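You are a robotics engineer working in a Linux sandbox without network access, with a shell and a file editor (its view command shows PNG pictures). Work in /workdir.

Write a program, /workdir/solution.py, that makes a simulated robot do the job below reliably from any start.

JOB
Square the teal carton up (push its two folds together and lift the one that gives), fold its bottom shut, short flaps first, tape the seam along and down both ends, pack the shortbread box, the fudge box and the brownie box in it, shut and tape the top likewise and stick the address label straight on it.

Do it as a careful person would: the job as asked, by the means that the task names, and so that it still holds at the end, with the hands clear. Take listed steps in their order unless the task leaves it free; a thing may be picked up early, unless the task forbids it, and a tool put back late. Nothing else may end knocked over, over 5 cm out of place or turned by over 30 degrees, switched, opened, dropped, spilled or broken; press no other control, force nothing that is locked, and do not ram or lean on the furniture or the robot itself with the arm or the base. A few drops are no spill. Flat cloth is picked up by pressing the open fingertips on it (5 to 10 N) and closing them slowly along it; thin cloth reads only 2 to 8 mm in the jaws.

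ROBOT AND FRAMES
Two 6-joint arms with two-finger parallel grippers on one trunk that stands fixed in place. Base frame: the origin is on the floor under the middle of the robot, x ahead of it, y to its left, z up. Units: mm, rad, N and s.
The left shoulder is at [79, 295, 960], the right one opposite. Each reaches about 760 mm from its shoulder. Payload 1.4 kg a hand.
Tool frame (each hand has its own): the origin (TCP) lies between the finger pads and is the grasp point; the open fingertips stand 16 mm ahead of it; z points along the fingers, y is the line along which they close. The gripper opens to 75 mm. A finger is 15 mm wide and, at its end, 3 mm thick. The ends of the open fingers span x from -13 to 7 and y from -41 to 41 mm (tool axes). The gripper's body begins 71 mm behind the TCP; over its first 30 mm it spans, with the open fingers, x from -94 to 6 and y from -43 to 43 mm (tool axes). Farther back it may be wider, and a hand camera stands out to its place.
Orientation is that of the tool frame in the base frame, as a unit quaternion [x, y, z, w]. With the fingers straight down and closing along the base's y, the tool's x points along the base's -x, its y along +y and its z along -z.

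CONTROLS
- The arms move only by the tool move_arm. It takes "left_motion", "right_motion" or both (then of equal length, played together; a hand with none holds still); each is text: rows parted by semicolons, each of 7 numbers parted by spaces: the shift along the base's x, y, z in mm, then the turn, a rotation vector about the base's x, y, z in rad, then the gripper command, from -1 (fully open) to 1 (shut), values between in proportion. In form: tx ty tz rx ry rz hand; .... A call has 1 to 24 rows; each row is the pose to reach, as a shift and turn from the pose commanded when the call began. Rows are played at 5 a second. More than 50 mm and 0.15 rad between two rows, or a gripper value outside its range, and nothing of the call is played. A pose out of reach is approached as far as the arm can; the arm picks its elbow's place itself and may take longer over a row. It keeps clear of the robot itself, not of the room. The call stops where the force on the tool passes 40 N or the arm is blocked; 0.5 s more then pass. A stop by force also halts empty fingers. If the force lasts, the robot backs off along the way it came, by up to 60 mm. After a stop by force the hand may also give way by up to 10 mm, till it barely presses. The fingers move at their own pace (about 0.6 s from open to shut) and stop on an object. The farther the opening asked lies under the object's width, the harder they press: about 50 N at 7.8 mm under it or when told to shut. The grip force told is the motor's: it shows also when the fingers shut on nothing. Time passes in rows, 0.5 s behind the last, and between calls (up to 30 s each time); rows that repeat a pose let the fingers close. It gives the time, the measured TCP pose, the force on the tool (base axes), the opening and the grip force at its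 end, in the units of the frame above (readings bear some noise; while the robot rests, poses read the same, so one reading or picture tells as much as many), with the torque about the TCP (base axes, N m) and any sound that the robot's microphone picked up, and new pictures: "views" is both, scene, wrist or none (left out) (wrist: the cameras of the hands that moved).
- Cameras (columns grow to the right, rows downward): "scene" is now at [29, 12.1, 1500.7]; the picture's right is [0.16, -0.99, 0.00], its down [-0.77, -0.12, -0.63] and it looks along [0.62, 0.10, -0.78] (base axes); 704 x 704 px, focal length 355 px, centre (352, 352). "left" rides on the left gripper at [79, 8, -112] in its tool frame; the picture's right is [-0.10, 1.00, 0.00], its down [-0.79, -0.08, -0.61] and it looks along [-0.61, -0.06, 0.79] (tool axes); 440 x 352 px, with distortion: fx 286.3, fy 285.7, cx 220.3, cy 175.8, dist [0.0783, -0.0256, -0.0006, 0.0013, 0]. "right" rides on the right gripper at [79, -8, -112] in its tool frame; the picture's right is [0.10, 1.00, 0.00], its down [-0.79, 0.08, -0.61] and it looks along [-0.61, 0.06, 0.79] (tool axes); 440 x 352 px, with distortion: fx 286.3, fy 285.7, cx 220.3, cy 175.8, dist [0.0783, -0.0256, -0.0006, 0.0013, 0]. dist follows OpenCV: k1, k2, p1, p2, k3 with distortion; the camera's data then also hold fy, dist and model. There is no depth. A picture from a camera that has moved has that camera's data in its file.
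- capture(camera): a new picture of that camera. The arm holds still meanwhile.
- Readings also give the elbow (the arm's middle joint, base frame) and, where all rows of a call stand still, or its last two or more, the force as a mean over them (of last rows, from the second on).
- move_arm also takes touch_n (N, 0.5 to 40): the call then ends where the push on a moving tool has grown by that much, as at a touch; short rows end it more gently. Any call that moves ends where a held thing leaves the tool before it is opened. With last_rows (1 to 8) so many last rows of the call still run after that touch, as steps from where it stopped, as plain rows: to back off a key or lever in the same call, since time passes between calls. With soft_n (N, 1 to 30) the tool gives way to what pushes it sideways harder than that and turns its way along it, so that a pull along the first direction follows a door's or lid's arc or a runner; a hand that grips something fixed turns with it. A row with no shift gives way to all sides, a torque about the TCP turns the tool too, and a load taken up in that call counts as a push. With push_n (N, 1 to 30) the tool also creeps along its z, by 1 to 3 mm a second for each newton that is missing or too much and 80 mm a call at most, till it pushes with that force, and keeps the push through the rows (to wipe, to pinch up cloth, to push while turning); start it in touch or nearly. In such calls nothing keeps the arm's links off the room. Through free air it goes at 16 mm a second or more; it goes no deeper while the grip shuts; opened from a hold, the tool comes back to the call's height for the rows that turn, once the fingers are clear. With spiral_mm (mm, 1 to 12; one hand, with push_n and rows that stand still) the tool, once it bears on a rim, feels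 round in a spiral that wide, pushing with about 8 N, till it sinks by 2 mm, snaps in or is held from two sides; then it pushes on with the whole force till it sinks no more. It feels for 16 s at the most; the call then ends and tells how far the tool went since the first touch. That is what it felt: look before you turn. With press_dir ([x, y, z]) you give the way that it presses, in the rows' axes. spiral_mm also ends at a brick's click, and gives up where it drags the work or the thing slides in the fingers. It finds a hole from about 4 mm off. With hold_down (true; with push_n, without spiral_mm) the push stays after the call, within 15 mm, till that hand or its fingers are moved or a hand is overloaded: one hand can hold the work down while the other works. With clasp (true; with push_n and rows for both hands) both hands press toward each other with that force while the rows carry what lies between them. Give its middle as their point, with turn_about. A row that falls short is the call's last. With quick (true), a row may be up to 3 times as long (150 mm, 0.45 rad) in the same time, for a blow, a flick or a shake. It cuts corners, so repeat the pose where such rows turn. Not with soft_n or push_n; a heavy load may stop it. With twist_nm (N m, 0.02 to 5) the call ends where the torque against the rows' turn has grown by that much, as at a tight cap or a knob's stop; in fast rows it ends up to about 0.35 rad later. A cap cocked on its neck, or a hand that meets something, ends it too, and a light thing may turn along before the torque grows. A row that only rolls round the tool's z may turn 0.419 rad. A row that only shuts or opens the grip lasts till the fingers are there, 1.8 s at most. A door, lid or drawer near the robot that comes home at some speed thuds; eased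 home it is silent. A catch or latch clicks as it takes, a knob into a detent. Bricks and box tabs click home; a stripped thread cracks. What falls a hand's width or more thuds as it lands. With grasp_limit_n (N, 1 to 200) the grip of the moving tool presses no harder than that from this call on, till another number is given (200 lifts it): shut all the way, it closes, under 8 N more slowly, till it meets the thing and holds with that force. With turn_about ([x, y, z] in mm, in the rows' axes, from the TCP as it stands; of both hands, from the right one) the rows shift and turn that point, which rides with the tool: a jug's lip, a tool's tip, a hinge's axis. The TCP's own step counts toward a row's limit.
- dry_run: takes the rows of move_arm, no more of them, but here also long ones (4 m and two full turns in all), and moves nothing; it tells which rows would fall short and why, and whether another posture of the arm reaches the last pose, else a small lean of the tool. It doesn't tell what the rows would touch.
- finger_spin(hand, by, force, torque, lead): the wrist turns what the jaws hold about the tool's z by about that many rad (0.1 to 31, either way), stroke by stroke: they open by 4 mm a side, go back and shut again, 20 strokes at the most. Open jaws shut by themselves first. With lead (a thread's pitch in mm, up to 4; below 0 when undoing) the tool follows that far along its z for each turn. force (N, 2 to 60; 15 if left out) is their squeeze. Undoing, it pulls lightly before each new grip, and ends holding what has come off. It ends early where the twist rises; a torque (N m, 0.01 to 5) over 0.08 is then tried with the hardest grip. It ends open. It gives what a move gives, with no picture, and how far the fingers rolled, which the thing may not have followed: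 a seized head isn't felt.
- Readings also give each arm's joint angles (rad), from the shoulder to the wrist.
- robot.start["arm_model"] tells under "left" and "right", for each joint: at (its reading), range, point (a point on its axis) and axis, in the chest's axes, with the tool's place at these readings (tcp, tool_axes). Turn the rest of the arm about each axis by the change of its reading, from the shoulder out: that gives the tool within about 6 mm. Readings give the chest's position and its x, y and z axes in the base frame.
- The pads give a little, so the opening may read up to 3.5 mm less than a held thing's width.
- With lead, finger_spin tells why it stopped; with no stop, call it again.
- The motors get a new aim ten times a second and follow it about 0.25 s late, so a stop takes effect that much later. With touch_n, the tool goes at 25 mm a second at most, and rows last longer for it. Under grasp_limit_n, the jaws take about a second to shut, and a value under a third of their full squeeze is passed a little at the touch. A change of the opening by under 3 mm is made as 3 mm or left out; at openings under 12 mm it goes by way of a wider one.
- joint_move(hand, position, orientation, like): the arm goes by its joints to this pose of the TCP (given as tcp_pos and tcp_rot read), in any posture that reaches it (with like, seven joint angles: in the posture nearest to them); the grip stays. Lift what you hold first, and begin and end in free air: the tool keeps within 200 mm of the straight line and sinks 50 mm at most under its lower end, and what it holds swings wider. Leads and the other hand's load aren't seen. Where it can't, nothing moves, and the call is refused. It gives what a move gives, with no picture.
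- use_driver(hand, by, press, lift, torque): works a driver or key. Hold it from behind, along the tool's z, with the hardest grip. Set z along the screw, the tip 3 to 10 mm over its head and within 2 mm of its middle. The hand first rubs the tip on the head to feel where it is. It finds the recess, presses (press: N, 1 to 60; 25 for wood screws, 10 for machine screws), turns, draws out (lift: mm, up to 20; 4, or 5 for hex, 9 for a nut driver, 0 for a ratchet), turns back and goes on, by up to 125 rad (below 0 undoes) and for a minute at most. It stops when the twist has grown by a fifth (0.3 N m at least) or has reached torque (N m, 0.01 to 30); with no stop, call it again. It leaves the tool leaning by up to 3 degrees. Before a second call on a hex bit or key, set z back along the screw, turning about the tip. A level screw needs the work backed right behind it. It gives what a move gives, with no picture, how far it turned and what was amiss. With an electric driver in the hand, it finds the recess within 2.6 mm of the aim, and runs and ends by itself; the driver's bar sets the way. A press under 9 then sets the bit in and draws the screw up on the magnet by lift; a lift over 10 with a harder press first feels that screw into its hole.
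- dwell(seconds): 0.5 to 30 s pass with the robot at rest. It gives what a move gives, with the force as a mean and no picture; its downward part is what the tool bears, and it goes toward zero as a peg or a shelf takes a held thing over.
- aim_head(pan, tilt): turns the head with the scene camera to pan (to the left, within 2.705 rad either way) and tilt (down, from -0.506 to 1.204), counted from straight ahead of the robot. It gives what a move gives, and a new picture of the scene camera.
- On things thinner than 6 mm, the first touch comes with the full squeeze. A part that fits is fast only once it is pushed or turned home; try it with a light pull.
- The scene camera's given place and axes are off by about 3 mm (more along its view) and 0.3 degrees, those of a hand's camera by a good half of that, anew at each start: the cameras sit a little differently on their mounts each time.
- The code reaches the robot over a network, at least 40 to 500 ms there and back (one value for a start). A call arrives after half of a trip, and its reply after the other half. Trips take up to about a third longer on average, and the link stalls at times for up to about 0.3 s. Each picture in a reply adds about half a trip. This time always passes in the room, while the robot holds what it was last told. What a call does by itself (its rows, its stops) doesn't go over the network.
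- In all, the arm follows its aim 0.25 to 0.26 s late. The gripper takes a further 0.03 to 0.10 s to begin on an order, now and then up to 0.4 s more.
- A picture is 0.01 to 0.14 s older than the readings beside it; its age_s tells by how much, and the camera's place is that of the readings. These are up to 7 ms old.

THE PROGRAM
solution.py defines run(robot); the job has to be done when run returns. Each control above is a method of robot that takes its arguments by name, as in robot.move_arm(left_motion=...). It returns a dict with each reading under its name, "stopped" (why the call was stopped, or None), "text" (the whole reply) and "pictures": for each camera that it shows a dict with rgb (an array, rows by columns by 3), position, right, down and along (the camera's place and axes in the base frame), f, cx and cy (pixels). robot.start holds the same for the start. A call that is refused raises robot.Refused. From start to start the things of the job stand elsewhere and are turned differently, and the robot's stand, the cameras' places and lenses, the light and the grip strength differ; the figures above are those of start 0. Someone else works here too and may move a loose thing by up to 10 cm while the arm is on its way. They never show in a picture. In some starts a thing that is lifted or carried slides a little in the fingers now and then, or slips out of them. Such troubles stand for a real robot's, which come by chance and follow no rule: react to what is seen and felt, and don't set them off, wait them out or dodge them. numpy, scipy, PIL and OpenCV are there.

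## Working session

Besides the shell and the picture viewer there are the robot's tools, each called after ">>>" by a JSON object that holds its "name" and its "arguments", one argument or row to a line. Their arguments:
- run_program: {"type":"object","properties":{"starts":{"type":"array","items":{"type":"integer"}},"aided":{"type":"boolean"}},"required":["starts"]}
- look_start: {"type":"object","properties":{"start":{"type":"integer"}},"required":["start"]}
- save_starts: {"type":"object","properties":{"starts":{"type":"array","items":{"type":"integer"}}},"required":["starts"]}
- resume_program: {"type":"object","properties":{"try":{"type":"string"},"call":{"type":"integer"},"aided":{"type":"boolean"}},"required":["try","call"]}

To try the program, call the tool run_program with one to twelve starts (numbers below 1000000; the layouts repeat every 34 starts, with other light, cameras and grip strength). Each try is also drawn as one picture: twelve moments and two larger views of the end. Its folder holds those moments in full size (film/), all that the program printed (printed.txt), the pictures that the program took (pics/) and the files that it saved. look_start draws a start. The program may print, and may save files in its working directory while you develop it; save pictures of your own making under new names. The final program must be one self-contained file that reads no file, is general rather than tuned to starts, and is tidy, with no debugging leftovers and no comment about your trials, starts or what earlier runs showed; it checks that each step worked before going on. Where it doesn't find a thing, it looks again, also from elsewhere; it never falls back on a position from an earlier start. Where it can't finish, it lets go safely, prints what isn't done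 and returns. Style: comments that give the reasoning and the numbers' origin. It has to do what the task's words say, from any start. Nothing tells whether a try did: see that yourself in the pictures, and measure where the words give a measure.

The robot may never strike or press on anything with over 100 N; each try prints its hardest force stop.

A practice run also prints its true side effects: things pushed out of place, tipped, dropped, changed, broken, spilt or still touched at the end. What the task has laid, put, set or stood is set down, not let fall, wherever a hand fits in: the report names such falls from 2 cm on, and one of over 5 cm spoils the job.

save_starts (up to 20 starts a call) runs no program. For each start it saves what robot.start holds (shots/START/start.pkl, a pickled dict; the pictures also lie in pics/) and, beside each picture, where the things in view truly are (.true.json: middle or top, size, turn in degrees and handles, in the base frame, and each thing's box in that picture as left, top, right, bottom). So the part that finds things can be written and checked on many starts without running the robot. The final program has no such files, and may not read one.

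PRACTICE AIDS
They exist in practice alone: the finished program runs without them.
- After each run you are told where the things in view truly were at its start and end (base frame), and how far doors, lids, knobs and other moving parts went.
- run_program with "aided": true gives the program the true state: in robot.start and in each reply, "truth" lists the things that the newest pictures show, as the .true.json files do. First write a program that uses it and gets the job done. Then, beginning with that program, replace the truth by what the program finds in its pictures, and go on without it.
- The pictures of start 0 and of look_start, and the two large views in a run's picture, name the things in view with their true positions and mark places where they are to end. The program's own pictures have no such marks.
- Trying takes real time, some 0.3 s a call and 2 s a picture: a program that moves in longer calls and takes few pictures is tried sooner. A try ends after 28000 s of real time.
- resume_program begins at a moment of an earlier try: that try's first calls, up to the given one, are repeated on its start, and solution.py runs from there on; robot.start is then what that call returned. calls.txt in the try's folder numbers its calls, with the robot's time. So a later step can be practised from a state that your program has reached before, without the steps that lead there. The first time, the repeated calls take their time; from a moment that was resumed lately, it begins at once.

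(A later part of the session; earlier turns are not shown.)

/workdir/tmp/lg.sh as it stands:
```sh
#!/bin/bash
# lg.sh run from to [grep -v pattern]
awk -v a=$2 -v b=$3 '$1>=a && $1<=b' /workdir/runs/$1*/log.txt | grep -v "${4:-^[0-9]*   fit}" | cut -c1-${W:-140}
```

```bash
cd /workdir; W=120 tmp/lg.sh 085_start24 198 271 '^[0-9]*   fit\|hold\|carton 12' | sed 's/  */ /g' | tr '\n' '|'; echo; echo; W=120 tmp/lg.sh 084_start24 79 131 'hold\|carton 12' | sed 's/  */ /g' | tr '\n' '|'; echo; echo;  W=120 tmp/lg.sh 084_start24 366 467 '^[0-9]*   fit\|hold\|carton' | sed 's/  */ /g' | tr '\n' '|'
```

```text
199 carton 30 0.89 488,-124 y-49 t1 s83 f-29,20,3,29 true 490,-114 y-49 t1 s83 f-29,20,3,29|199 FOLD_SHORT|199 plan_short 33,99,159,16,81,37,108,160,24,84,29,54,40|203 l 47,50 2,-3,-1|203 r 42,47 -2,3,-1|204 l 63,50 3,-2,-3|204 r 53,47 -3,2,-3|205 l 79,55 3,-1,-4|205 r 65,49 -3,1,-4|206 l 89,56 2,1,-4|206 r 69,49 -3,0,-4|207 l 111,55 2,1,-4|207 r 88,60 -4,0,-5|208 l 133,59 0,2,-3|208 r 115,89 -3,-1,-5|209 l 143,59 -1,1,-2|209 r 132,63 0,-2,-4|210 l 145,58 -1,1,-2|210 r 141,60 1,-2,-3|215 carton 30 0.73 480,-115 y-51 t1 s90 f-29,90,2,90 true 486,-111 y-51 t1 s90 f-29,90,2,90|215 PRINT|

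79 calib 468,-141 y-91 t0 s2 f0,0,0,0 true 473,-130 y-91 t0 s2 f0,0,0,0 100,100,100,100,100,100,100,100,100,100,98,88,97|79 ===== 1 make room 202.5|79 RELAY brownie box|79 plan_relay (22, 'right', 1, [-0.04, -0.8, -0.38, 0.04], '428,118,758')|81 fit right 20 647,-108,-90 0.70 0.76|81 again right brownie box 647,-108,-90 true 641,-105,758,-86,0|88 PRINT trying again: the brownie box has moved|88 LET_GO|94 fit left 30 445,104,-11 0.55 0.89|97 fit right 30 450,126,122 0.45 0.87|101 fit left 30 427,83,12 0.42 0.85|105 fit right 30 445,115,8 0.29 0.88|109 fit left 30 433,106,6 0.54 0.81|113 fit right 30 665,-388,-80 0.00 0.96|131 locate brownie box 445,104,-11 true 432,122,779,169,42|131 ===== 2 square the carton up 344.6|

366 tumbled 470,-130 y-48 t3 s83 f1,1,0,12|366 ===== 6 pack the boxes 944.1|366 CENTRE|366 PACK_BOX shortbread box|366 plan_pack ((-1, 1), '-28,21,46,125,28,100,57,125,36')|366 RELAY shortbread box|366 plan_relay (78, 'right', 1, [-5.82, -0.6, 0.0, 0.0], '328,-358,759')|369 PRINT trying again: the shortbread box has moved|369 LET_GO|377 locate shortbread box 374,121,-80 true 370,127,759,101,0|377 PACK_BOX shortbread box|377 plan_pack ((-1, 1), '-15,-8,46,125,29,100,57,125,36')|377 RELAY shortbread box|377 plan_relay (63, 'right', 1, [-14.91, -0.29, 0.38, 0.08], '328,-338,759')|380 again right shortbread box 365,130,-79 true 370,127,759,101,0|382 PRINT trying again: the shortbread box is not in the jaws|382 LET_GO|390 locate shortbread box 382,122,-62 true 377,128,759,120,0|390 PACK_BOX shortbread box|390 plan_pack ((-1, -1), '18,4,50,125,28,108,61,125,37')|390 RELAY shortbread box|390 plan_relay (75, 'right', 1, [-7.33, -0.3, 0.38, 0.08], '328,-338,759')|393 again right shortbread box 374,121,-61 true 377,128,759,120,0|400 again right shortbread box 329,-340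,-80 true 343,-334,759,102,0|400 plan_pack ((1, -1), '41,41,50,125,29,108,61,125,38')|402 again right shortbread box 330,-341,-80 true 343,-334,759,102,0|411 PACK_BOX fudge box|411 plan_pack ((1, 1), '-213,0,35,125,18,102,48,125,40')|411 RELAY fudge box|411 plan_relay (67, 'left', -1, [-9.95, -0.1, 0.0, 0.0], '348,142,756')|413 again left fudge box 481,234,-25 true 483,241,756,157,0|420 again left fudge box 348,144,-20 true 349,150,756,162,0|420 plan_pack ((1, -1), '20,51,44,125,25,110,52,125,39')|424 again right fudge box 352,142,-20 true 349,150,756,162,0|434 PACK_BOX brownie box|434 plan_pack ((1, 1), '10,60,44,125,17,101,52,125,36')|437 PRINT trying again: the brownie box has moved|437 LET_GO|444 locate brownie box 457,133,-27 true 458,143,758,155,0|444 PACK_BOX brownie box|444 plan_pack ((1, 1), '-59,68,42,125,15,102,52,125,40')|444 RELAY brownie box|444 plan_relay (90, 'left', -1, [-7.74, -0.65, 0.0, 0.0], '388,122,758')|446 again left brownie box 458,136,-26 true 458,143,758,155,0|453 again left brownie box 389,126,-19 true 390,133,758,162,0|453 plan_pack ((1, 1), '30,58,44,125,16,101,52,125,37')|457 again right brownie box 393,125,-19 true 390,133,758,162,0|467 ===== 7 fold the top 1226.5|467 CENTRE|
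```

```bash
cd /workdir; wc -l v2/[a-h]_*.py v2/z_dev.py; ls runs | tail -12; cat tmp/mk.sh; cat v2/z_dev.py
```

```text
   196 v2/a_geo.py
   340 v2/b_arms.py
   132 v2/c_things.py
   409 v2/d_eyes.py
   336 v2/e_steps.py
   192 v2/f_tape.py
   125 v2/g_pack.py
   705 v2/h_job.py
   107 v2/z_dev.py
  2542 total
080_start0
081_start11
081_start13
081_start24
081_start8
082_start11
083_start11
084_start11
084_start13
084_start24
084_start8
085_start24
#!/bin/bash
# mk.sh [upto] [markfile] [extra]
cd /workdir; cat v2/[a-h]_*.py v2/z_dev.py $3 > solution.py
echo "UPTO=${1:-99}" >> solution.py
if [ -n "$2" ]; then python3 -c "print('MARK=%r'%open('$2','rb').read())" >> solution.py; fi
python3 -m py_compile solution.py

import pickle,traceback,builtins
np.set_printoptions(precision=2,suppress=True,linewidth=170)
I=lambda v: ','.join('%d'%round(x) for x in np.ravel(v))
MARK=None; UPTO=99
LOGF=open('log.txt','a'); JOB=[None]; LOOKED=[]; TRUTH={}
def log(*a): builtins.print('%d'%JOB[0].arms.robot.n,*a,file=LOGF,flush=True)
class Count:
    def __init__(s,r,n=0): s.r=r; s.n=n; s.start=r.start; s.Refused=r.Refused
    def __getattr__(s,k):
        def f(**kw):
            s.n+=1; r=getattr(s.r,k)(**kw); h=[l for l in r['text'].splitlines() if l.startswith('heard')]
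            if h and 'rip' not in h[0] or r.get('stopped'): log('   !',r.get('stopped'),*h)
            if r.get('truth') is not None and k=='capture': TRUTH.clear(); TRUTH.update({t['name']:t for t in r['truth']})
            return r
        return f
CLS={'Key':Key,'Block':Block,'Carton':Carton}
def pack(o):
    if isinstance(o,dict): return {k:pack(v) for k,v in o.items()}
    if isinstance(o,list): return [pack(v) for v in o]
    if type(o).__name__ in CLS: return ('@',type(o).__name__,vars(o))
    return o
def unpack(o):
    if isinstance(o,dict): return {k:unpack(v) for k,v in o.items()}
    if isinstance(o,list): return [unpack(v) for v in o]
    if isinstance(o,tuple) and len(o)==3 and isinstance(o[0],str) and o[0]=='@': x=object.__new__(CLS[o[1]]); x.__dict__.update(o[2]); return x
    return o
def state(job):
    return pack({'arms':{k:v for k,v in vars(job.arms).items() if k not in('robot','reading')},'job':{k:v for k,v in vars(job).items() if k not in('arms','eyes')},'error':job.eyes.error,'reading':{k:v for k,v in job.arms.reading.items() if k.startswith(('left_','right_'))}})
OPP={'front':'back','back':'front','left':'right','right':'left'}
def true_carton(T,c0):
    out=[]
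    for swap in (0,1):
        c=c0.but(); P={}; name=lambda w: OPP[w] if swap else w
        for n,t in T.items():
            w=n.split()
            if not n.startswith('teal carton') or 'centre' not in t: continue
            if n.endswith('flap'): k=(TOP if w[3]=='top' else BOTTOM),name(w[2]); c.flaps[k]=rad(t['now']); P[k]=t['centre']
            elif n.endswith('wall'): c.shear=rad(180-t['now'] if w[2]=='back' else t['now']); P[name(w[2])]=t['centre']
            elif n=='teal carton': P[name('front')]=t['centre']
        def res(v):
            B=c.but(x=v[0],y=v[1],yaw=v[2]).panels()
            return np.r_[np.ravel([B[k].middle[:2]-p[:2] for k,p in P.items()]),0.01*(v[0]-c0.x),0.01*(v[1]-c0.y),3*(v[2]-c0.yaw)]
        r=least_squares(res,[c.x,c.y,c.yaw]); out.append((r.cost+50*abs(r.x[2]-c0.yaw),c.but(x=r.x[0],y=r.x[1],yaw=r.x[2])))
    return min(out,key=lambda o:o[0])[1]
def tell(c):
    e=upper_end(c); return '%s y%.0f t%d s%.0f f%s'%(I(c.middle[:2]),np.degrees(c.yaw),c.turns,np.degrees(c.shear),I(np.degrees([c.flaps[e if c.turns%2 else BOTTOM,w] for w in WALLS])))
def true_place(name):
    T=TRUTH
    if name in BOXES and name in T: return I([*T[name]['centre'],T[name]['yaw'],T[name].get('tilt',0)])
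    if name=='label' and 'address label' in T: t=T['address label']; return I([*t['centre'],t['yaw']+90])
    if name=='tape gun' and 'red tape gun' in T: t=T['red tape gun']; return I([*(vec(t['centre'])+spin(2,rad(t['yaw']))@(GUN_CENTRE-vec(-141,46,0))),t['yaw']])
def wrapf(owner,name,after=None,before=None):
    f=getattr(owner,name) if owner else globals()[name]
    def g(*a,**k):
        if before: before(*a,**k)
        r=f(*a,**k)
        if after: after(r,*a,**k)
        return r
    setattr(owner,name,g) if owner else globals().__setitem__(name,g)
def looked(v,eyes,cam='scene'):
    LOOKED.append(dict(n=eyes.arms.robot.n,cam=cam,truth=dict(TRUTH),state=pickle.dumps(state(JOB[0])),pic={k:(cv2.imencode('.png',np.asarray(x))[1] if k=='rgb' else x) for k,x in eyes.arms.reading['pictures'][cam].items()}))
    pickle.dump(LOOKED[-1],open('look_%04d.pkl'%LOOKED[-1]['n'],'wb')); LOOKED.clear()
wrapf(Eyes,'look',looked)
wrapf(Eyes,'calibrate',lambda r,e,*a: log('calib',tell(r[0]),'true',tell(true_carton(TRUTH,r[0])),I(100*r[1]),e.error['scene'][:3].round(1),*[np.degrees(e.arms.zero[h]).round(1) for h in HANDS]))
wrapf(None,'fit_carton',lambda r,v,c,span,turn: log('  carton',span,'%.2f'%r[1],tell(r[0]),'true',tell(true_carton(TRUTH,r[0]))))
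wrapf(None,'fit',lambda r,v,m,around,span,turn: span in(20,30) and log('  fit',v.camera,span,I([*r[0][:2],np.degrees(r[0][2])]),'%.2f %.2f'%(r[1],v.coverage(m(*r[0])))))
placed=lambda name: name in JOB[0].places and I([*JOB[0].places[name][:2],np.degrees(JOB[0].places[name][2])])
wrapf(Job,'locate',lambda r,j,name: log('locate',name,placed(name),'true',true_place(name)))
wrapf(Job,'look_again',lambda r,j,h,name,*a: log('again',h,name,placed(name),'true',true_place(name)))
wrapf(Job,'hold',before=lambda j,h,w,what: log('  hold',what,j.arms.opening(h)))
wrapf(Job,'see_grip',lambda r,j: log('grip',r))
wrapf(Roller,'go',lambda r,s,x,z,p,*a,**k: log('  roll %d,%d,%d'%(x,z,np.degrees(p)),I(s.place()),*[l[6:] for l in s.arms.reading['text'].splitlines() if l.startswith('heard')]))
for nm in 'slide_flat draw_nearer relay pry_flap swing lay_down stand_upright stand centre bend fold_short pivot_gun take_gun put_gun shut_long run_tape pack_box take_label smooth_label let_go'.split():
    if hasattr(Job,nm): wrapf(Job,nm,before=lambda j,*a,nm=nm: log(nm.upper(),*[x for x in a if isinstance(x,str)]))
for nm,pick in dict(plan_pry=lambda r:I(r[2]),plan_swing=lambda r:(I(np.degrees(r[0][:5])),I(r[2])),plan_pivot=lambda r:I(r[1]),plan_bend=lambda r:(r[0],I(r[2])),plan_short=lambda r:I(r[1]),plan_lay_down=lambda r:I(r[1]),plan_upright=lambda r:(r[0],I(r[2]),r[3]),plan_steady=lambda r:I(r[1]),plan_rake=lambda r:(r[0],r[1],I(r[2])),plan_pack=lambda r:(r[0],I(r[2])),plan_label=lambda r:(r[0],I(r[2])),plan_relay=lambda r:r and (int(r[0]),r[1],r[2],r[3].round(2).tolist(),I(r[4].middle))).items():
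    wrapf(None,nm,lambda r,*a,nm=nm,pick=pick,**k: log('  ',nm,pick(r)))
VERB=[0]
wrapf(Job,'run_tape',before=lambda j: log('  seam tip',I(j.arms.pose('left')[0]-j.arms.goal['left'].p),j.arms.opening('left'),j.arms.goal['left'].width))
def moved(r,arms,*a,**k):
    if VERB[0]:
        for h in HANDS:
            if h in k: g=arms.goal[h]; p,R=arms.pose(h); log('     ',h,'goal',I(g.p),'miss',I(p-g.p),I(np.degrees(to_vector(R@g.R.T))),'F',I(g.force),'w',arms.opening(h))
wrapf(Arms,'move',moved)
wrapf(Job,'see_tumbled',lambda r,j,*a: log('tumbled',tell(j.c)))
wrapf(Job,'draw_nearer',lambda *a:VERB.__setitem__(0,0),lambda *a:VERB.__setitem__(0,1))
wrapf(None,'short_state',lambda r,c,h,tip: log('     ',h[0],I([np.degrees(r[0]),r[1]]),I(JOB[0].arms.goal[h].force)))
def print(*a,**k):
    builtins.print(*a,**k)
    if JOB[0]: log('PRINT',*a)
def run(robot):
    first=0
    if MARK is None: job=Job(Count(robot))
    else:
        n,first,st=pickle.loads(MARK); st=unpack(st); r=Count(robot,n); r.start={**st['reading'],**robot.start}
        job=Job(r); job.arms.__dict__.update(st['arms']); job.__dict__.update(st['job']); job.eyes.error=st['error']
    JOB[0]=job; done=[]
    try:
        if 'prelude' in globals(): prelude(job)
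        for i,(name,step) in enumerate(job.steps()):
            if first<=i<UPTO:
                log('=====',i,name,job.arms.reading.get('clock')); step(); done.append('%d:%d'%(i+1,job.arms.robot.n))
                pickle.dump((job.arms.robot.n,i+1,state(job)),open('mark_%d.pkl'%(i+1),'wb'))
    except Exception as e:
        print('TROUBLE',repr(e),[(f.name,f.lineno) for f in traceback.extract_tb(e.__traceback__) if f.name not in('g','<lambda>','run','attempt')])
    print(*done)
    job.arms.robot.aim_head(pan=0,tilt=-0.5)
```

```bash
cd /workdir; sed -n 1,420p v2/h_job.py
```

```text
# ----------------------------------------------------------------- the job

# At rest the hands are out to the sides, and the scene camera sees the whole table.
REST = {hand: Key(*forward(hand, vec(1.15 * SIDE[hand], -0.1, 1.7, 1.1, 0, 0))) for hand in HANDS}
UNKNOWN = Block((600, 0, TABLE + 45), np.eye(3), (800, 1600, 90))  # whatever may lie on the table


class Job:
    def __init__(self, robot):
        self.arms = Arms(robot)
        self.eyes = Eyes(self.arms)
        self.edge = self.c = self.station = self.gun_home = self.gun_work = self.grip = None
        self.places = {}  # x, y and yaw of what lies on the table
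        self.packed = {}  # toward which end of the carton each box lies
        self.carried = {}  # for a hand that has lifted a box: the box's name and the grip's key

    # ---- moving about

    def things(self, *but):
        return [leaflets(self.edge)] + [b for name, place in self.places.items() if name not in but for b in solid(name, place)]

    def blocks(self, *but):
        return self.things(*but) + self.c.blocks()

    def park(self, *hands, blocks=()):
        goals = {hand: REST[hand] for hand in hands or HANDS if norm(self.arms.goal[hand].p - REST[hand].p) > 1}
        if goals:
            travel(self.arms, self.blocks() + list(blocks), **goals)

    def reach(self, blocks=None, held=None, **goals):
        """Take hands to their keys, with the other one at rest."""
        for hand in set(HANDS) - set(goals):
            self.park(hand)
        travel(self.arms, blocks or self.blocks(), held, **goals)
        self.arms.settle(*goals)

    def put_back(self, hand):
        """A box that is still in the jaws is set down where it was taken."""
        name, grip = self.carried.pop(hand, (None, None))
        if name and self.arms.opening(hand) > 20:
            grip = grip.but(width=0, weight=1.0)
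            travel(self.arms, self.blocks(name), **{hand: grip.but(45 * Z)})
            self.arms.move(10, **{hand: [grip, grip.but(weight=0)]})

    def let_go(self):
        """After trouble the hands relax, open and draw back along their fingers."""
        for hand in HANDS:
            self.put_back(hand)
            if norm(self.arms.goal[hand].p - REST[hand].p) > 1 and not (hand == 'right' and self.grip):
                key = Key(*self.arms.pose(hand), min(75, self.arms.opening(hand) + 25))
                backs = [key.but(60 * part * unit(way)) for part in (1, 0.5) for way in (Z / 2 - key.R[:, 2], Z, -key.R[:, 2])]
                self.arms.move(12, **{hand: [key] * 3 + [k for k in backs if solve(hand, [k])[2][0] > 0][:1]})

    def attempt(self, step, *args, look=None, tries=4):
        """A step that went wrong is begun anew, after a fresh look."""
        for left in range(tries)[::-1]:
            try:
                return step(*args)
            except Trouble as trouble:
                if not left:
                    raise
                print('trying again:', trouble)
            self.let_go()
            (look or self.see_carton)()

    def hold(self, hand, width, what):
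        """Check that the jaws have shut on something so thick; the pads give by up to 3.5 mm."""
        if not max(width - 6, 1) < self.arms.opening(hand) < width + 3:
            raise Trouble('the %s is not in the jaws' % what)

    # ---- looking

    def look_at(self, x, y, height, distance, avoid=(), blocks=()):
        at, blocks = vec(x, y, TABLE + height), self.blocks() + [UNKNOWN, *blocks]
        hand, key = plan_look(at, distance, blocks, self.c.blocks() if self.c.turns and height < 100 else [], avoid)
        self.reach(blocks, **{hand: key})
        return self.eyes.look(hand)

    def locate(self, name):
        """The scene camera suggests where a thing lies, and a hand's camera confirms it; else that one searches the table.

        Glare may wash a thing out or fake one, so a doubtful sight counts only if one from elsewhere agrees.
        """
        model, _, height, size, _, turn = LOOKS[name]
        last = [(self.places.pop(name), 0.5)] if name in self.places else []
        self.park(blocks=[UNKNOWN])
        guesses, sights = find(self.eyes.look(), name, self.edge)[:3] + last, []
        sweep = [(self.edge + x, y) for y in (150, -100, -350, -550) for x in (100, 280)]
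        while len(sights) < 16 and (guesses or sweep):
            guesses = [g for g in guesses if sum(norm((place - g[0])[:2]) < 30 for place, *_ in sights) < (3 if g[1] > 0.4 else 1)]
            guesses.sort(key=lambda g: g[1])
            if guesses and (guesses[-1][1] > 0.35 or len(sweep) in (0, 8) and not sights):
                guess = guesses.pop()[0]
                earlier = [sight for sight in sights if norm((sight[0] - guess)[:2]) < 30]
                view = self.look_at(*guess[:2], height, 200 + 1.2 * size, [eye for *_, eye in earlier])
                place, share = fit(view, model, guess, 30, turn if name in BOXES else 0.3)
                share *= view.coverage(model(*place))
                agreeing = [(good, other) for other, good, _ in earlier if min(good, share) > 0.4 and norm((other - place)[:2]) < 8]
                if share > 0.7 or agreeing:
                    self.places[name] = max(agreeing + [(share, place)], key=lambda sight: sight[0])[1]
                    return
                sights.append((place if share > 0.4 else guess, share, view.eye))
                guesses += [(place, share)] * bool(share > 0.4)
            elif sweep:
                view = self.look_at(*sweep.pop(0), height, 330)
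            else:
                break
            guesses += find(view, name, self.edge)[:1]
        place, share, _ = max(sights, key=lambda sight: sight[1], default=(None, 0, None))
        if share < 0.45:
            raise Trouble('the %s was not found' % name)
        self.places[name] = place

    def look_again(self, hand, name, span=20, turn=0.15):
        """From just before the grip, where the arm's errors are nearly those of the grip itself."""
        model, view = handle_parts if name == 'tape gun' else LOOKS[name][0], self.eyes.look(hand)
        place, share = fit(view, model, self.places[name], span, turn)
        # Glare may wash out most of a thing, but the rest would hardly fit just there by chance.
        if share < (0.25 if norm((place - self.places[name])[:2]) < 12 else 0.45):
            raise Trouble('the %s has moved' % name)
        self.places[name] = place

    def see_carton(self, c=None):
        """Find the carton near where it should be."""
        c = c or self.c
        self.park(blocks=c.blocks())
        view = self.eyes.look()
        for span, turn in ((30, 0.2), (140, 0.7)):
            self.c, share = fit_carton(view, c, span, turn)
            if share > 0.6:
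                return
        if share < 0.4:
            self.c = c
            raise Trouble('the carton does not look as it should')

    def carton_unmoved(self):
        seen, share = fit_carton(self.eyes.look(), self.c, 12, 0.05)
        if share < 0.4 or norm(seen.middle - self.c.middle) > 10:
            raise Trouble('the carton has moved')

    def find_flat(self):
        travel(self.arms, [UNKNOWN], **REST)
        view = self.eyes.look()
        self.edge = table_edge(view)
        found = find(view, 'carton', self.edge)
        if not found or found[0][1] < 0.5:
            raise Trouble('the flat carton was not found')
        self.c = flat_at(*found[0][0])
        return view

    def calibrate(self, views, blocks, near):
        """The hands are read up to 6 degrees off; their cameras' views of the flat carton tell by how much."""
        for hand in HANDS:
            for key in calibration_keys(hand, self.c, blocks, near):
                self.reach(blocks, **{hand: key})
                views.append(self.eyes.look(hand))
        self.park(blocks=blocks)
        self.carton_unmoved()
        self.c, shares = self.eyes.calibrate(views, self.c)
        views[1:] = [view for view, share in zip(views[1:], shares[1:]) if share > 0.3]
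        if min(sum(view.camera == hand for view in views) for hand in HANDS) < 3:
            raise Trouble('the hands\' cameras disagree')

    def survey(self):
        self.arms.robot.aim_head(pan=-0.1, tilt=1.0)
        views = [self.find_flat()]
        self.calibrate(views, self.things() + [UNKNOWN], False)
        for place, _ in find(views[0], 'tray', self.edge)[:1]:
            self.places['tray'] = place
        for name in ('label', *BOXES, 'tape gun'):
            self.locate(name)
        self.calibrate(views, self.blocks(), True)
        self.gun_home = self.places['tape gun']
        self.choose_station(-np.inf)
        self.gun_work = work_place(self.gun_home, [leaflets(self.edge)] + disc((*self.station[:2], TABLE), 150, 400))
        self.choose_station(self.gun_home[1])

    def choose_station(self, gun_y):
        """The standing carton needs 160 mm all round, more toward the label's feeder and the gun's nose."""
        x = min(max(self.edge + 145, STATION[0]), self.edge + DEPTH - 130)
        y = max(min(STATION[1], self.places['label'][1] - 205), gun_y + 300)
        # With the seam pointing just past the left shoulder, the right wrist passes between the body and the left arm.
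        self.station = vec(x, y, azimuth(vec(x, y, 0) - shoulder('left') - 60 * Y))

    # ---- making room

    def slide(self, hand, keys, force):
        """Press on a thing and draw it along, till the joints' readings show that the hand has gone the whole way."""
        arms, down = self.arms, -force * Z
        arms.move(8, **{hand: [keys[0], keys[0].but(force=down)]})
        goal = arms.pose(hand)[0] + keys[-1].p - keys[0].p
        pull = 0.5 * force * unit(keys[-1].p - keys[0].p)  # card on the table rubs with about half of the load
        arms.move(8, **{hand: [key.but(force=down + pull) for key in keys[1:]]})
        for _ in range(4):
            miss = (goal - arms.pose(hand)[0]) * (1, 1, 0)
            if norm(miss) < 6 or miss @ pull < 0:
                break
            pull = pull + 0.06 * miss + 0.6 * unit(miss)
            arms.move(8, **{hand: [keys[-1].but(force=down + pull)] * 2})
        key = keys[-1].but(-miss)
        arms.move(12, **{hand: [key.but(force=down), key, key.but(40 * Z)]})

    def flat_stages(self, to):
        start, end = [vec(*c.middle[:2], c.yaw) for c in (self.c, to)]
        return [flat_at(*place) for place in np.linspace(start, end, 5)]

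    def slide_flat(self, to):
        stages = self.flat_stages(to)
        hand, keys, _ = plan_press([c.middle for c in stages], [c.yaw - self.c.yaw for c in stages], 75, self.things(), [(-1.2, 1.2)])
        self.reach(**{hand: keys[0].but(40 * Z)})
        self.carton_unmoved()
        self.slide(hand, keys, 7)
        self.see_carton(to)

    def draw_nearer(self, name):
        """A box beyond the jaws' reach is raked toward the robot."""
        hand, v, _ = plan_rake(box_at(name, *self.places[name]), self.things(name))
        self.reach(**{hand: rake_keys(box_at(name, *self.places[name]), *v)[0]})
        self.look_again(hand, name)
        self.arms.move(6, **{hand: rake_keys(box_at(name, *self.places[name]), *v)[1:]})
        self.places[name] -= 40 * X
        self.locate(name)

    def grab(self, hand, name, grip_of):
        """Take a box with 15 N, which doesn't dent it, and lift it just clear of the others."""
        self.reach(**{hand: grip_of(box_at(name, *self.places[name])).but(50 * Z)})
        self.look_again(hand, name)
        grip = grip_of(box_at(name, *self.places[name]))
        self.arms.move(10, **{hand: [grip.but(40 * Z), grip]})
        self.arms.move(options=dict(grasp_limit_n=15), **{hand: [grip.but(width=0)] * 7})
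        self.hold(hand, BOXES[name][1], name)
        self.carried[hand] = name, grip
        self.arms.move(12, **{hand: grip.but(40 * Z, width=0, weight=1.0)})
        self.hold(hand, BOXES[name][1], name)

    def relay(self, name, keep_clear):
        """Put a box out of the way, if possible where the right hand can take it for packing."""
        blocks, corner = self.blocks(name), (self.edge, self.places['tape gun'][1] - 40)
        plan = plan_relay(box_at(name, *self.places[name]), name, blocks, corner, keep_clear)
        if not plan:
            return self.draw_nearer(name)
        _, hand, way, v, spot = plan
        self.grab(hand, name, lambda box: pick_key(box, way, *v))
        put = box_key(spot, way, *v[:2]).but(weight=1.0)
        travel(self.arms, blocks, {hand: box_held(spot, put)}, **{hand: put.but(45 * Z)})
        self.arms.move(8, **{hand: [put, put.but(weight=0, force=-Z)]})
        self.hold(hand, BOXES[name][1], name)
        free = put.but(weight=0, width=75)
        self.carried.clear()
        self.arms.move(15, **{hand: [free] * 4 + [free.but(50 * Z)]})
        self.places[name] = vec(*spot.middle[:2], azimuth(spot.R[:, 0]))
        return self.look_again(hand, name, 35, 0.4)

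    def gun_room(self):
        """What the gun sweeps when it is turned."""
        return [b for place in np.linspace(self.gun_home, self.gun_work, 4) for b in solid('tape gun', place)]

    def make_room(self):
        """The flat carton is laid where both hands get at it, and no box stays where it is going to move."""
        x, y, _ = self.station
        gun = self.places['tape gun']
        flat = flat_at(min(x, 475, self.edge + DEPTH - 142), max(gun[1] + 290, y - 75, -235), -np.pi / 2)
        # The hands need room to the left of the flat carton and in front of it; behind the standing one they don't reach.
        zones = (flat.middle, (270, 425, 200)), (flat.middle - 150 * X, (130, 220, 200)), ((x + 150, y, TABLE), (300, 320, 200))
        keep_clear = disc((x, y, TABLE), 165, 200) + self.gun_room() + [Block(middle, np.eye(3), size) for middle, size in zones]

        def meets(name, blocks):
            box = box_at(name, *self.places[name])
            outline = vec([box.at(x, y, 0) for x in np.linspace(-0.5, 0.5, 4) * box.size[0] for y in (-26, 26)]) * (1, 1, 0) + TABLE * Z
            return min(b.distance(outline).min() for b in blocks) < 4
        slides = 0
        for _ in range(14):
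            # Pressed by two fingertips, the carton follows only roughly; after two tries, less will do.
            laid = norm(self.c.middle - flat.middle) < 16 + 7 * slides and abs(self.c.yaw - flat.yaw) < rad(7 + 3 * slides)
            swept = [] if laid else [Block(c.middle, c.R, (362, 255, 200)) for c in self.flat_stages(flat)[1:]]
            in_way = [name for name in BOXES if swept and meets(name, swept)]
            if not laid and not in_way:
                self.attempt(self.slide_flat, flat)
                slides += 1
                continue
            name = next((name for name in in_way + list(BOXES) if meets(name, swept + keep_clear)), None)
            if not name:
                return
            self.attempt(lambda: meets(name, swept + keep_clear) and self.relay(name, swept + keep_clear), look=lambda: self.locate(name))
        raise Trouble('there is no room for the carton')

    # ---- squaring up

    def pry_flap(self):
        """Under the edge of the upper bottom flap there is a gap of 5 mm: the lower finger feels for it and wedges it up."""
        arms, c = self.arms, self.c
        keys, lift, _ = plan_pry(c, self.things())
        self.reach(**{hand: k[0] for hand, k in keys.items()})
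        self.carton_unmoved()
        R = keys['right'][0].R
        ahead, edge, normal = c.R[:, 1], flap_edge(c, 0), raised(c, lift)[1]

        def low(p, force=ZERO, width=PRY_WIDTH):
            return lower_finger(p, R, width, force)

        def tip():
            return arms.pose('right')[0] - low(ZERO).p
        hold, top = keys['left'][1], edge + 12 * ahead + CARD * Z
        arms.move(20, left=hold.but(10 * Z, force=ZERO), right=low(top + 12 * Z))
        arms.move(6, left=hold, right=[low(top), low(top - 3 * Z, -1.5 * Z)])
        # Where the finger meets the flap's face gives the height; where it then meets its edge, the distance.
        up = (tip() - top)[2]
        start = (edge - 12 * ahead) * (1, 1, 0) + (TABLE + CARD + up) * Z
        arms.move(10, right=[low(top + (up + 8) * Z), low(start + 16 * Z), low(start)])
        arms.move(5, right=low(start + 20 * ahead - (tip() - start)[2] * Z))
        p = tip()
        shift = ((p - edge) @ ahead) * ahead + up * Z
        arms.move(5, right=[low(p, 2 * ahead), low(p + 3 * Z, 2.5 * ahead + Z)])
        angles = rad(np.arange(0, 60, 0.5))
        heights = [flap_edge(c, a) @ normal for a in angles]
        for _ in range(10):
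            angle = np.interp((tip() - shift) @ normal, heights, angles)
            if angle > rad(27):
                break
            push = max(arms.push('right') @ normal + 2, 3.5)
            arms.move(right=[low(shift + flap_edge(c, angle) + (6 + 26 * angle) * R[:, 2], push * normal)] * 2)
        shift -= 2 * Z
        bend, further, loose, away = [k.but(shift) for k in keys['right'][3:]]
        shutting = [low(shift + flap_edge(c, angle) + 20 * R[:, 2], 5 * normal, width) for width in (PRY_WIDTH, 18, 4)]
        arms.move(6, dict(grasp_limit_n=45), right=shutting + [bend] * 4)
        self.hold('right', CARD + 4, 'flap')
        # Held bent for some seconds, the flap stays up by itself.
        arms.move(10, right=further)
        arms.wait(6)
        off = hold.but(force=ZERO)
        arms.move(12, right=[loose.but(width=0)] * 2 + [loose] * 2 + [away])
        arms.move(12, left=[off, off.but(40 * Z)])
        self.c = with_flap(c, RAISED)
        self.see_carton()

    def swing(self):
        """The left hand pushes its fold toward the other one, which the right hand lifts by the flap next to it."""
        arms = self.arms
        if not self.c.flaps[BOTTOM, 'back']:
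            self.pry_flap()
        c = self.c
        swing, side, _ = plan_swing(c, self.things())
        keys, entry, (dip, skew) = swing_keys(c, swing, side), entry_keys(c, *swing[3:5], side), swing[3:5]
        first = keys['left'][0].but(force=ZERO)
        self.reach(left=first.but(40 * Z), right=entry[0])
        self.carton_unmoved()
        arms.move(8, left=[first.but(10 * Z), first, first.but(force=-4 * Z)])
        arms.move(10, dict(grasp_limit_n=45), right=entry[1:] + [entry[-1].but(width=0)] * 5)
        self.c = with_flap(c, 0)
        self.hold('right', CARD + 2, 'flap')
        arms.move(10, **keys)
        self.hold('right', CARD, 'flap')
        # The folds spring back, so they are bent well past square and held there.
        self.c = c = swing_stages(self.c, swing)[-1]
        keys, off = overbend_keys(c, dip, skew, side), arms.goal['left'].but(force=ZERO)
        arms.move(10, left=off, right=keys[0])
        arms.move(left=[off.but(10 * Z - 45 * off.R[:, 2]), off.but(60 * Z - 130 * off.R[:, 2])])
        self.park('left')
        arms.move(10, right=keys[1:])
        arms.wait(8)
        self.c = c = c.but(shear=np.pi / 2)
        key = flap_key(c, dip, skew, side)
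        arms.move(10, right=key)
        self.hold('right', CARD, 'flap')
        self.stand(key, dip, skew, side)

    def square(self):
        self.see_carton()
        self.attempt(self.swing)

    def stand(self, key, dip, skew, side):
        arms, (x, y, yaw) = self.arms, self.station
        to = self.c.but(turns=1, yaw=yaw + np.pi).moved_to(vec(x, y))
        keys = stand_keys(self.c, key, to, dip, skew, side)[0]
        arms.move(25, right=keys[:-1])
        arms.move(8, right=keys[-1])
        key = keys[-1].but(force=ZERO, width=50)
        arms.move(15, right=[key.but(width=0), key.but(width=30), key, key.but(-90 * key.R[:, 2])])
        # Half a turn later the carton looks the same, but the flap that was held is now that of the near wall.
        self.c = folded(to.but(yaw=yaw).moved_to(to.middle), ['front'], -0.7 * dip)
        self.see_carton()

    # ---- folding

    def grip_flap(self, hand, keys):
        self.reach(**{hand: keys[0]})
        self.carton_unmoved()
        self.arms.move(15, dict(grasp_limit_n=45), **{hand: keys[1:2] + keys[2:3] * 5})
        self.hold(hand, CARD, 'flap')

    def centre(self, slack=1):
        """The standing carton is drawn to the station by a flap."""
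        to = self.c.but(yaw=self.station[2]).moved_to(self.station)
        for _ in range(3):
            if norm(self.c.middle - to.middle) < 18 * slack and abs(self.c.yaw - to.yaw) < rad(4) * slack:
                return
            hand, keys, *_ = plan_drag(self.c, to, self.things())
            self.grip_flap(hand, keys)
            self.arms.move(12, **{hand: keys[3:9]})
            self.arms.move(15, **{hand: [keys[9]] * 2 + keys[10:]})
            self.c = to.but(flaps=self.c.flaps)
            self.see_carton()

    def bend(self, wall):
        """A flap keeps 0.58 of the angle at which it was held for some seconds."""
        arms, c = self.arms, self.c
        hand, side, _, v = plan_bend(c, wall, self.things())
        keys = bend_keys(c, wall, v, side)
        self.grip_flap(hand, keys)
        for key, angle in zip(keys[3:8], np.linspace(c.flaps[upper_end(c), wall], v[2], 6)[1:]):
            with suppress(Short):  # the wrist may be kept a little way off the robot's plate
                arms.move(12, **{hand: key})
            caught = norm(arms.pose(hand)[0] - key.p) > 18
            if caught:
                angle -= rad(12)
                break
        arms.wait(4 if wall in HANDS else 9)
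        self.c = folded(c, [wall], max(0.58 * angle, c.flaps[upper_end(c), wall]))
```

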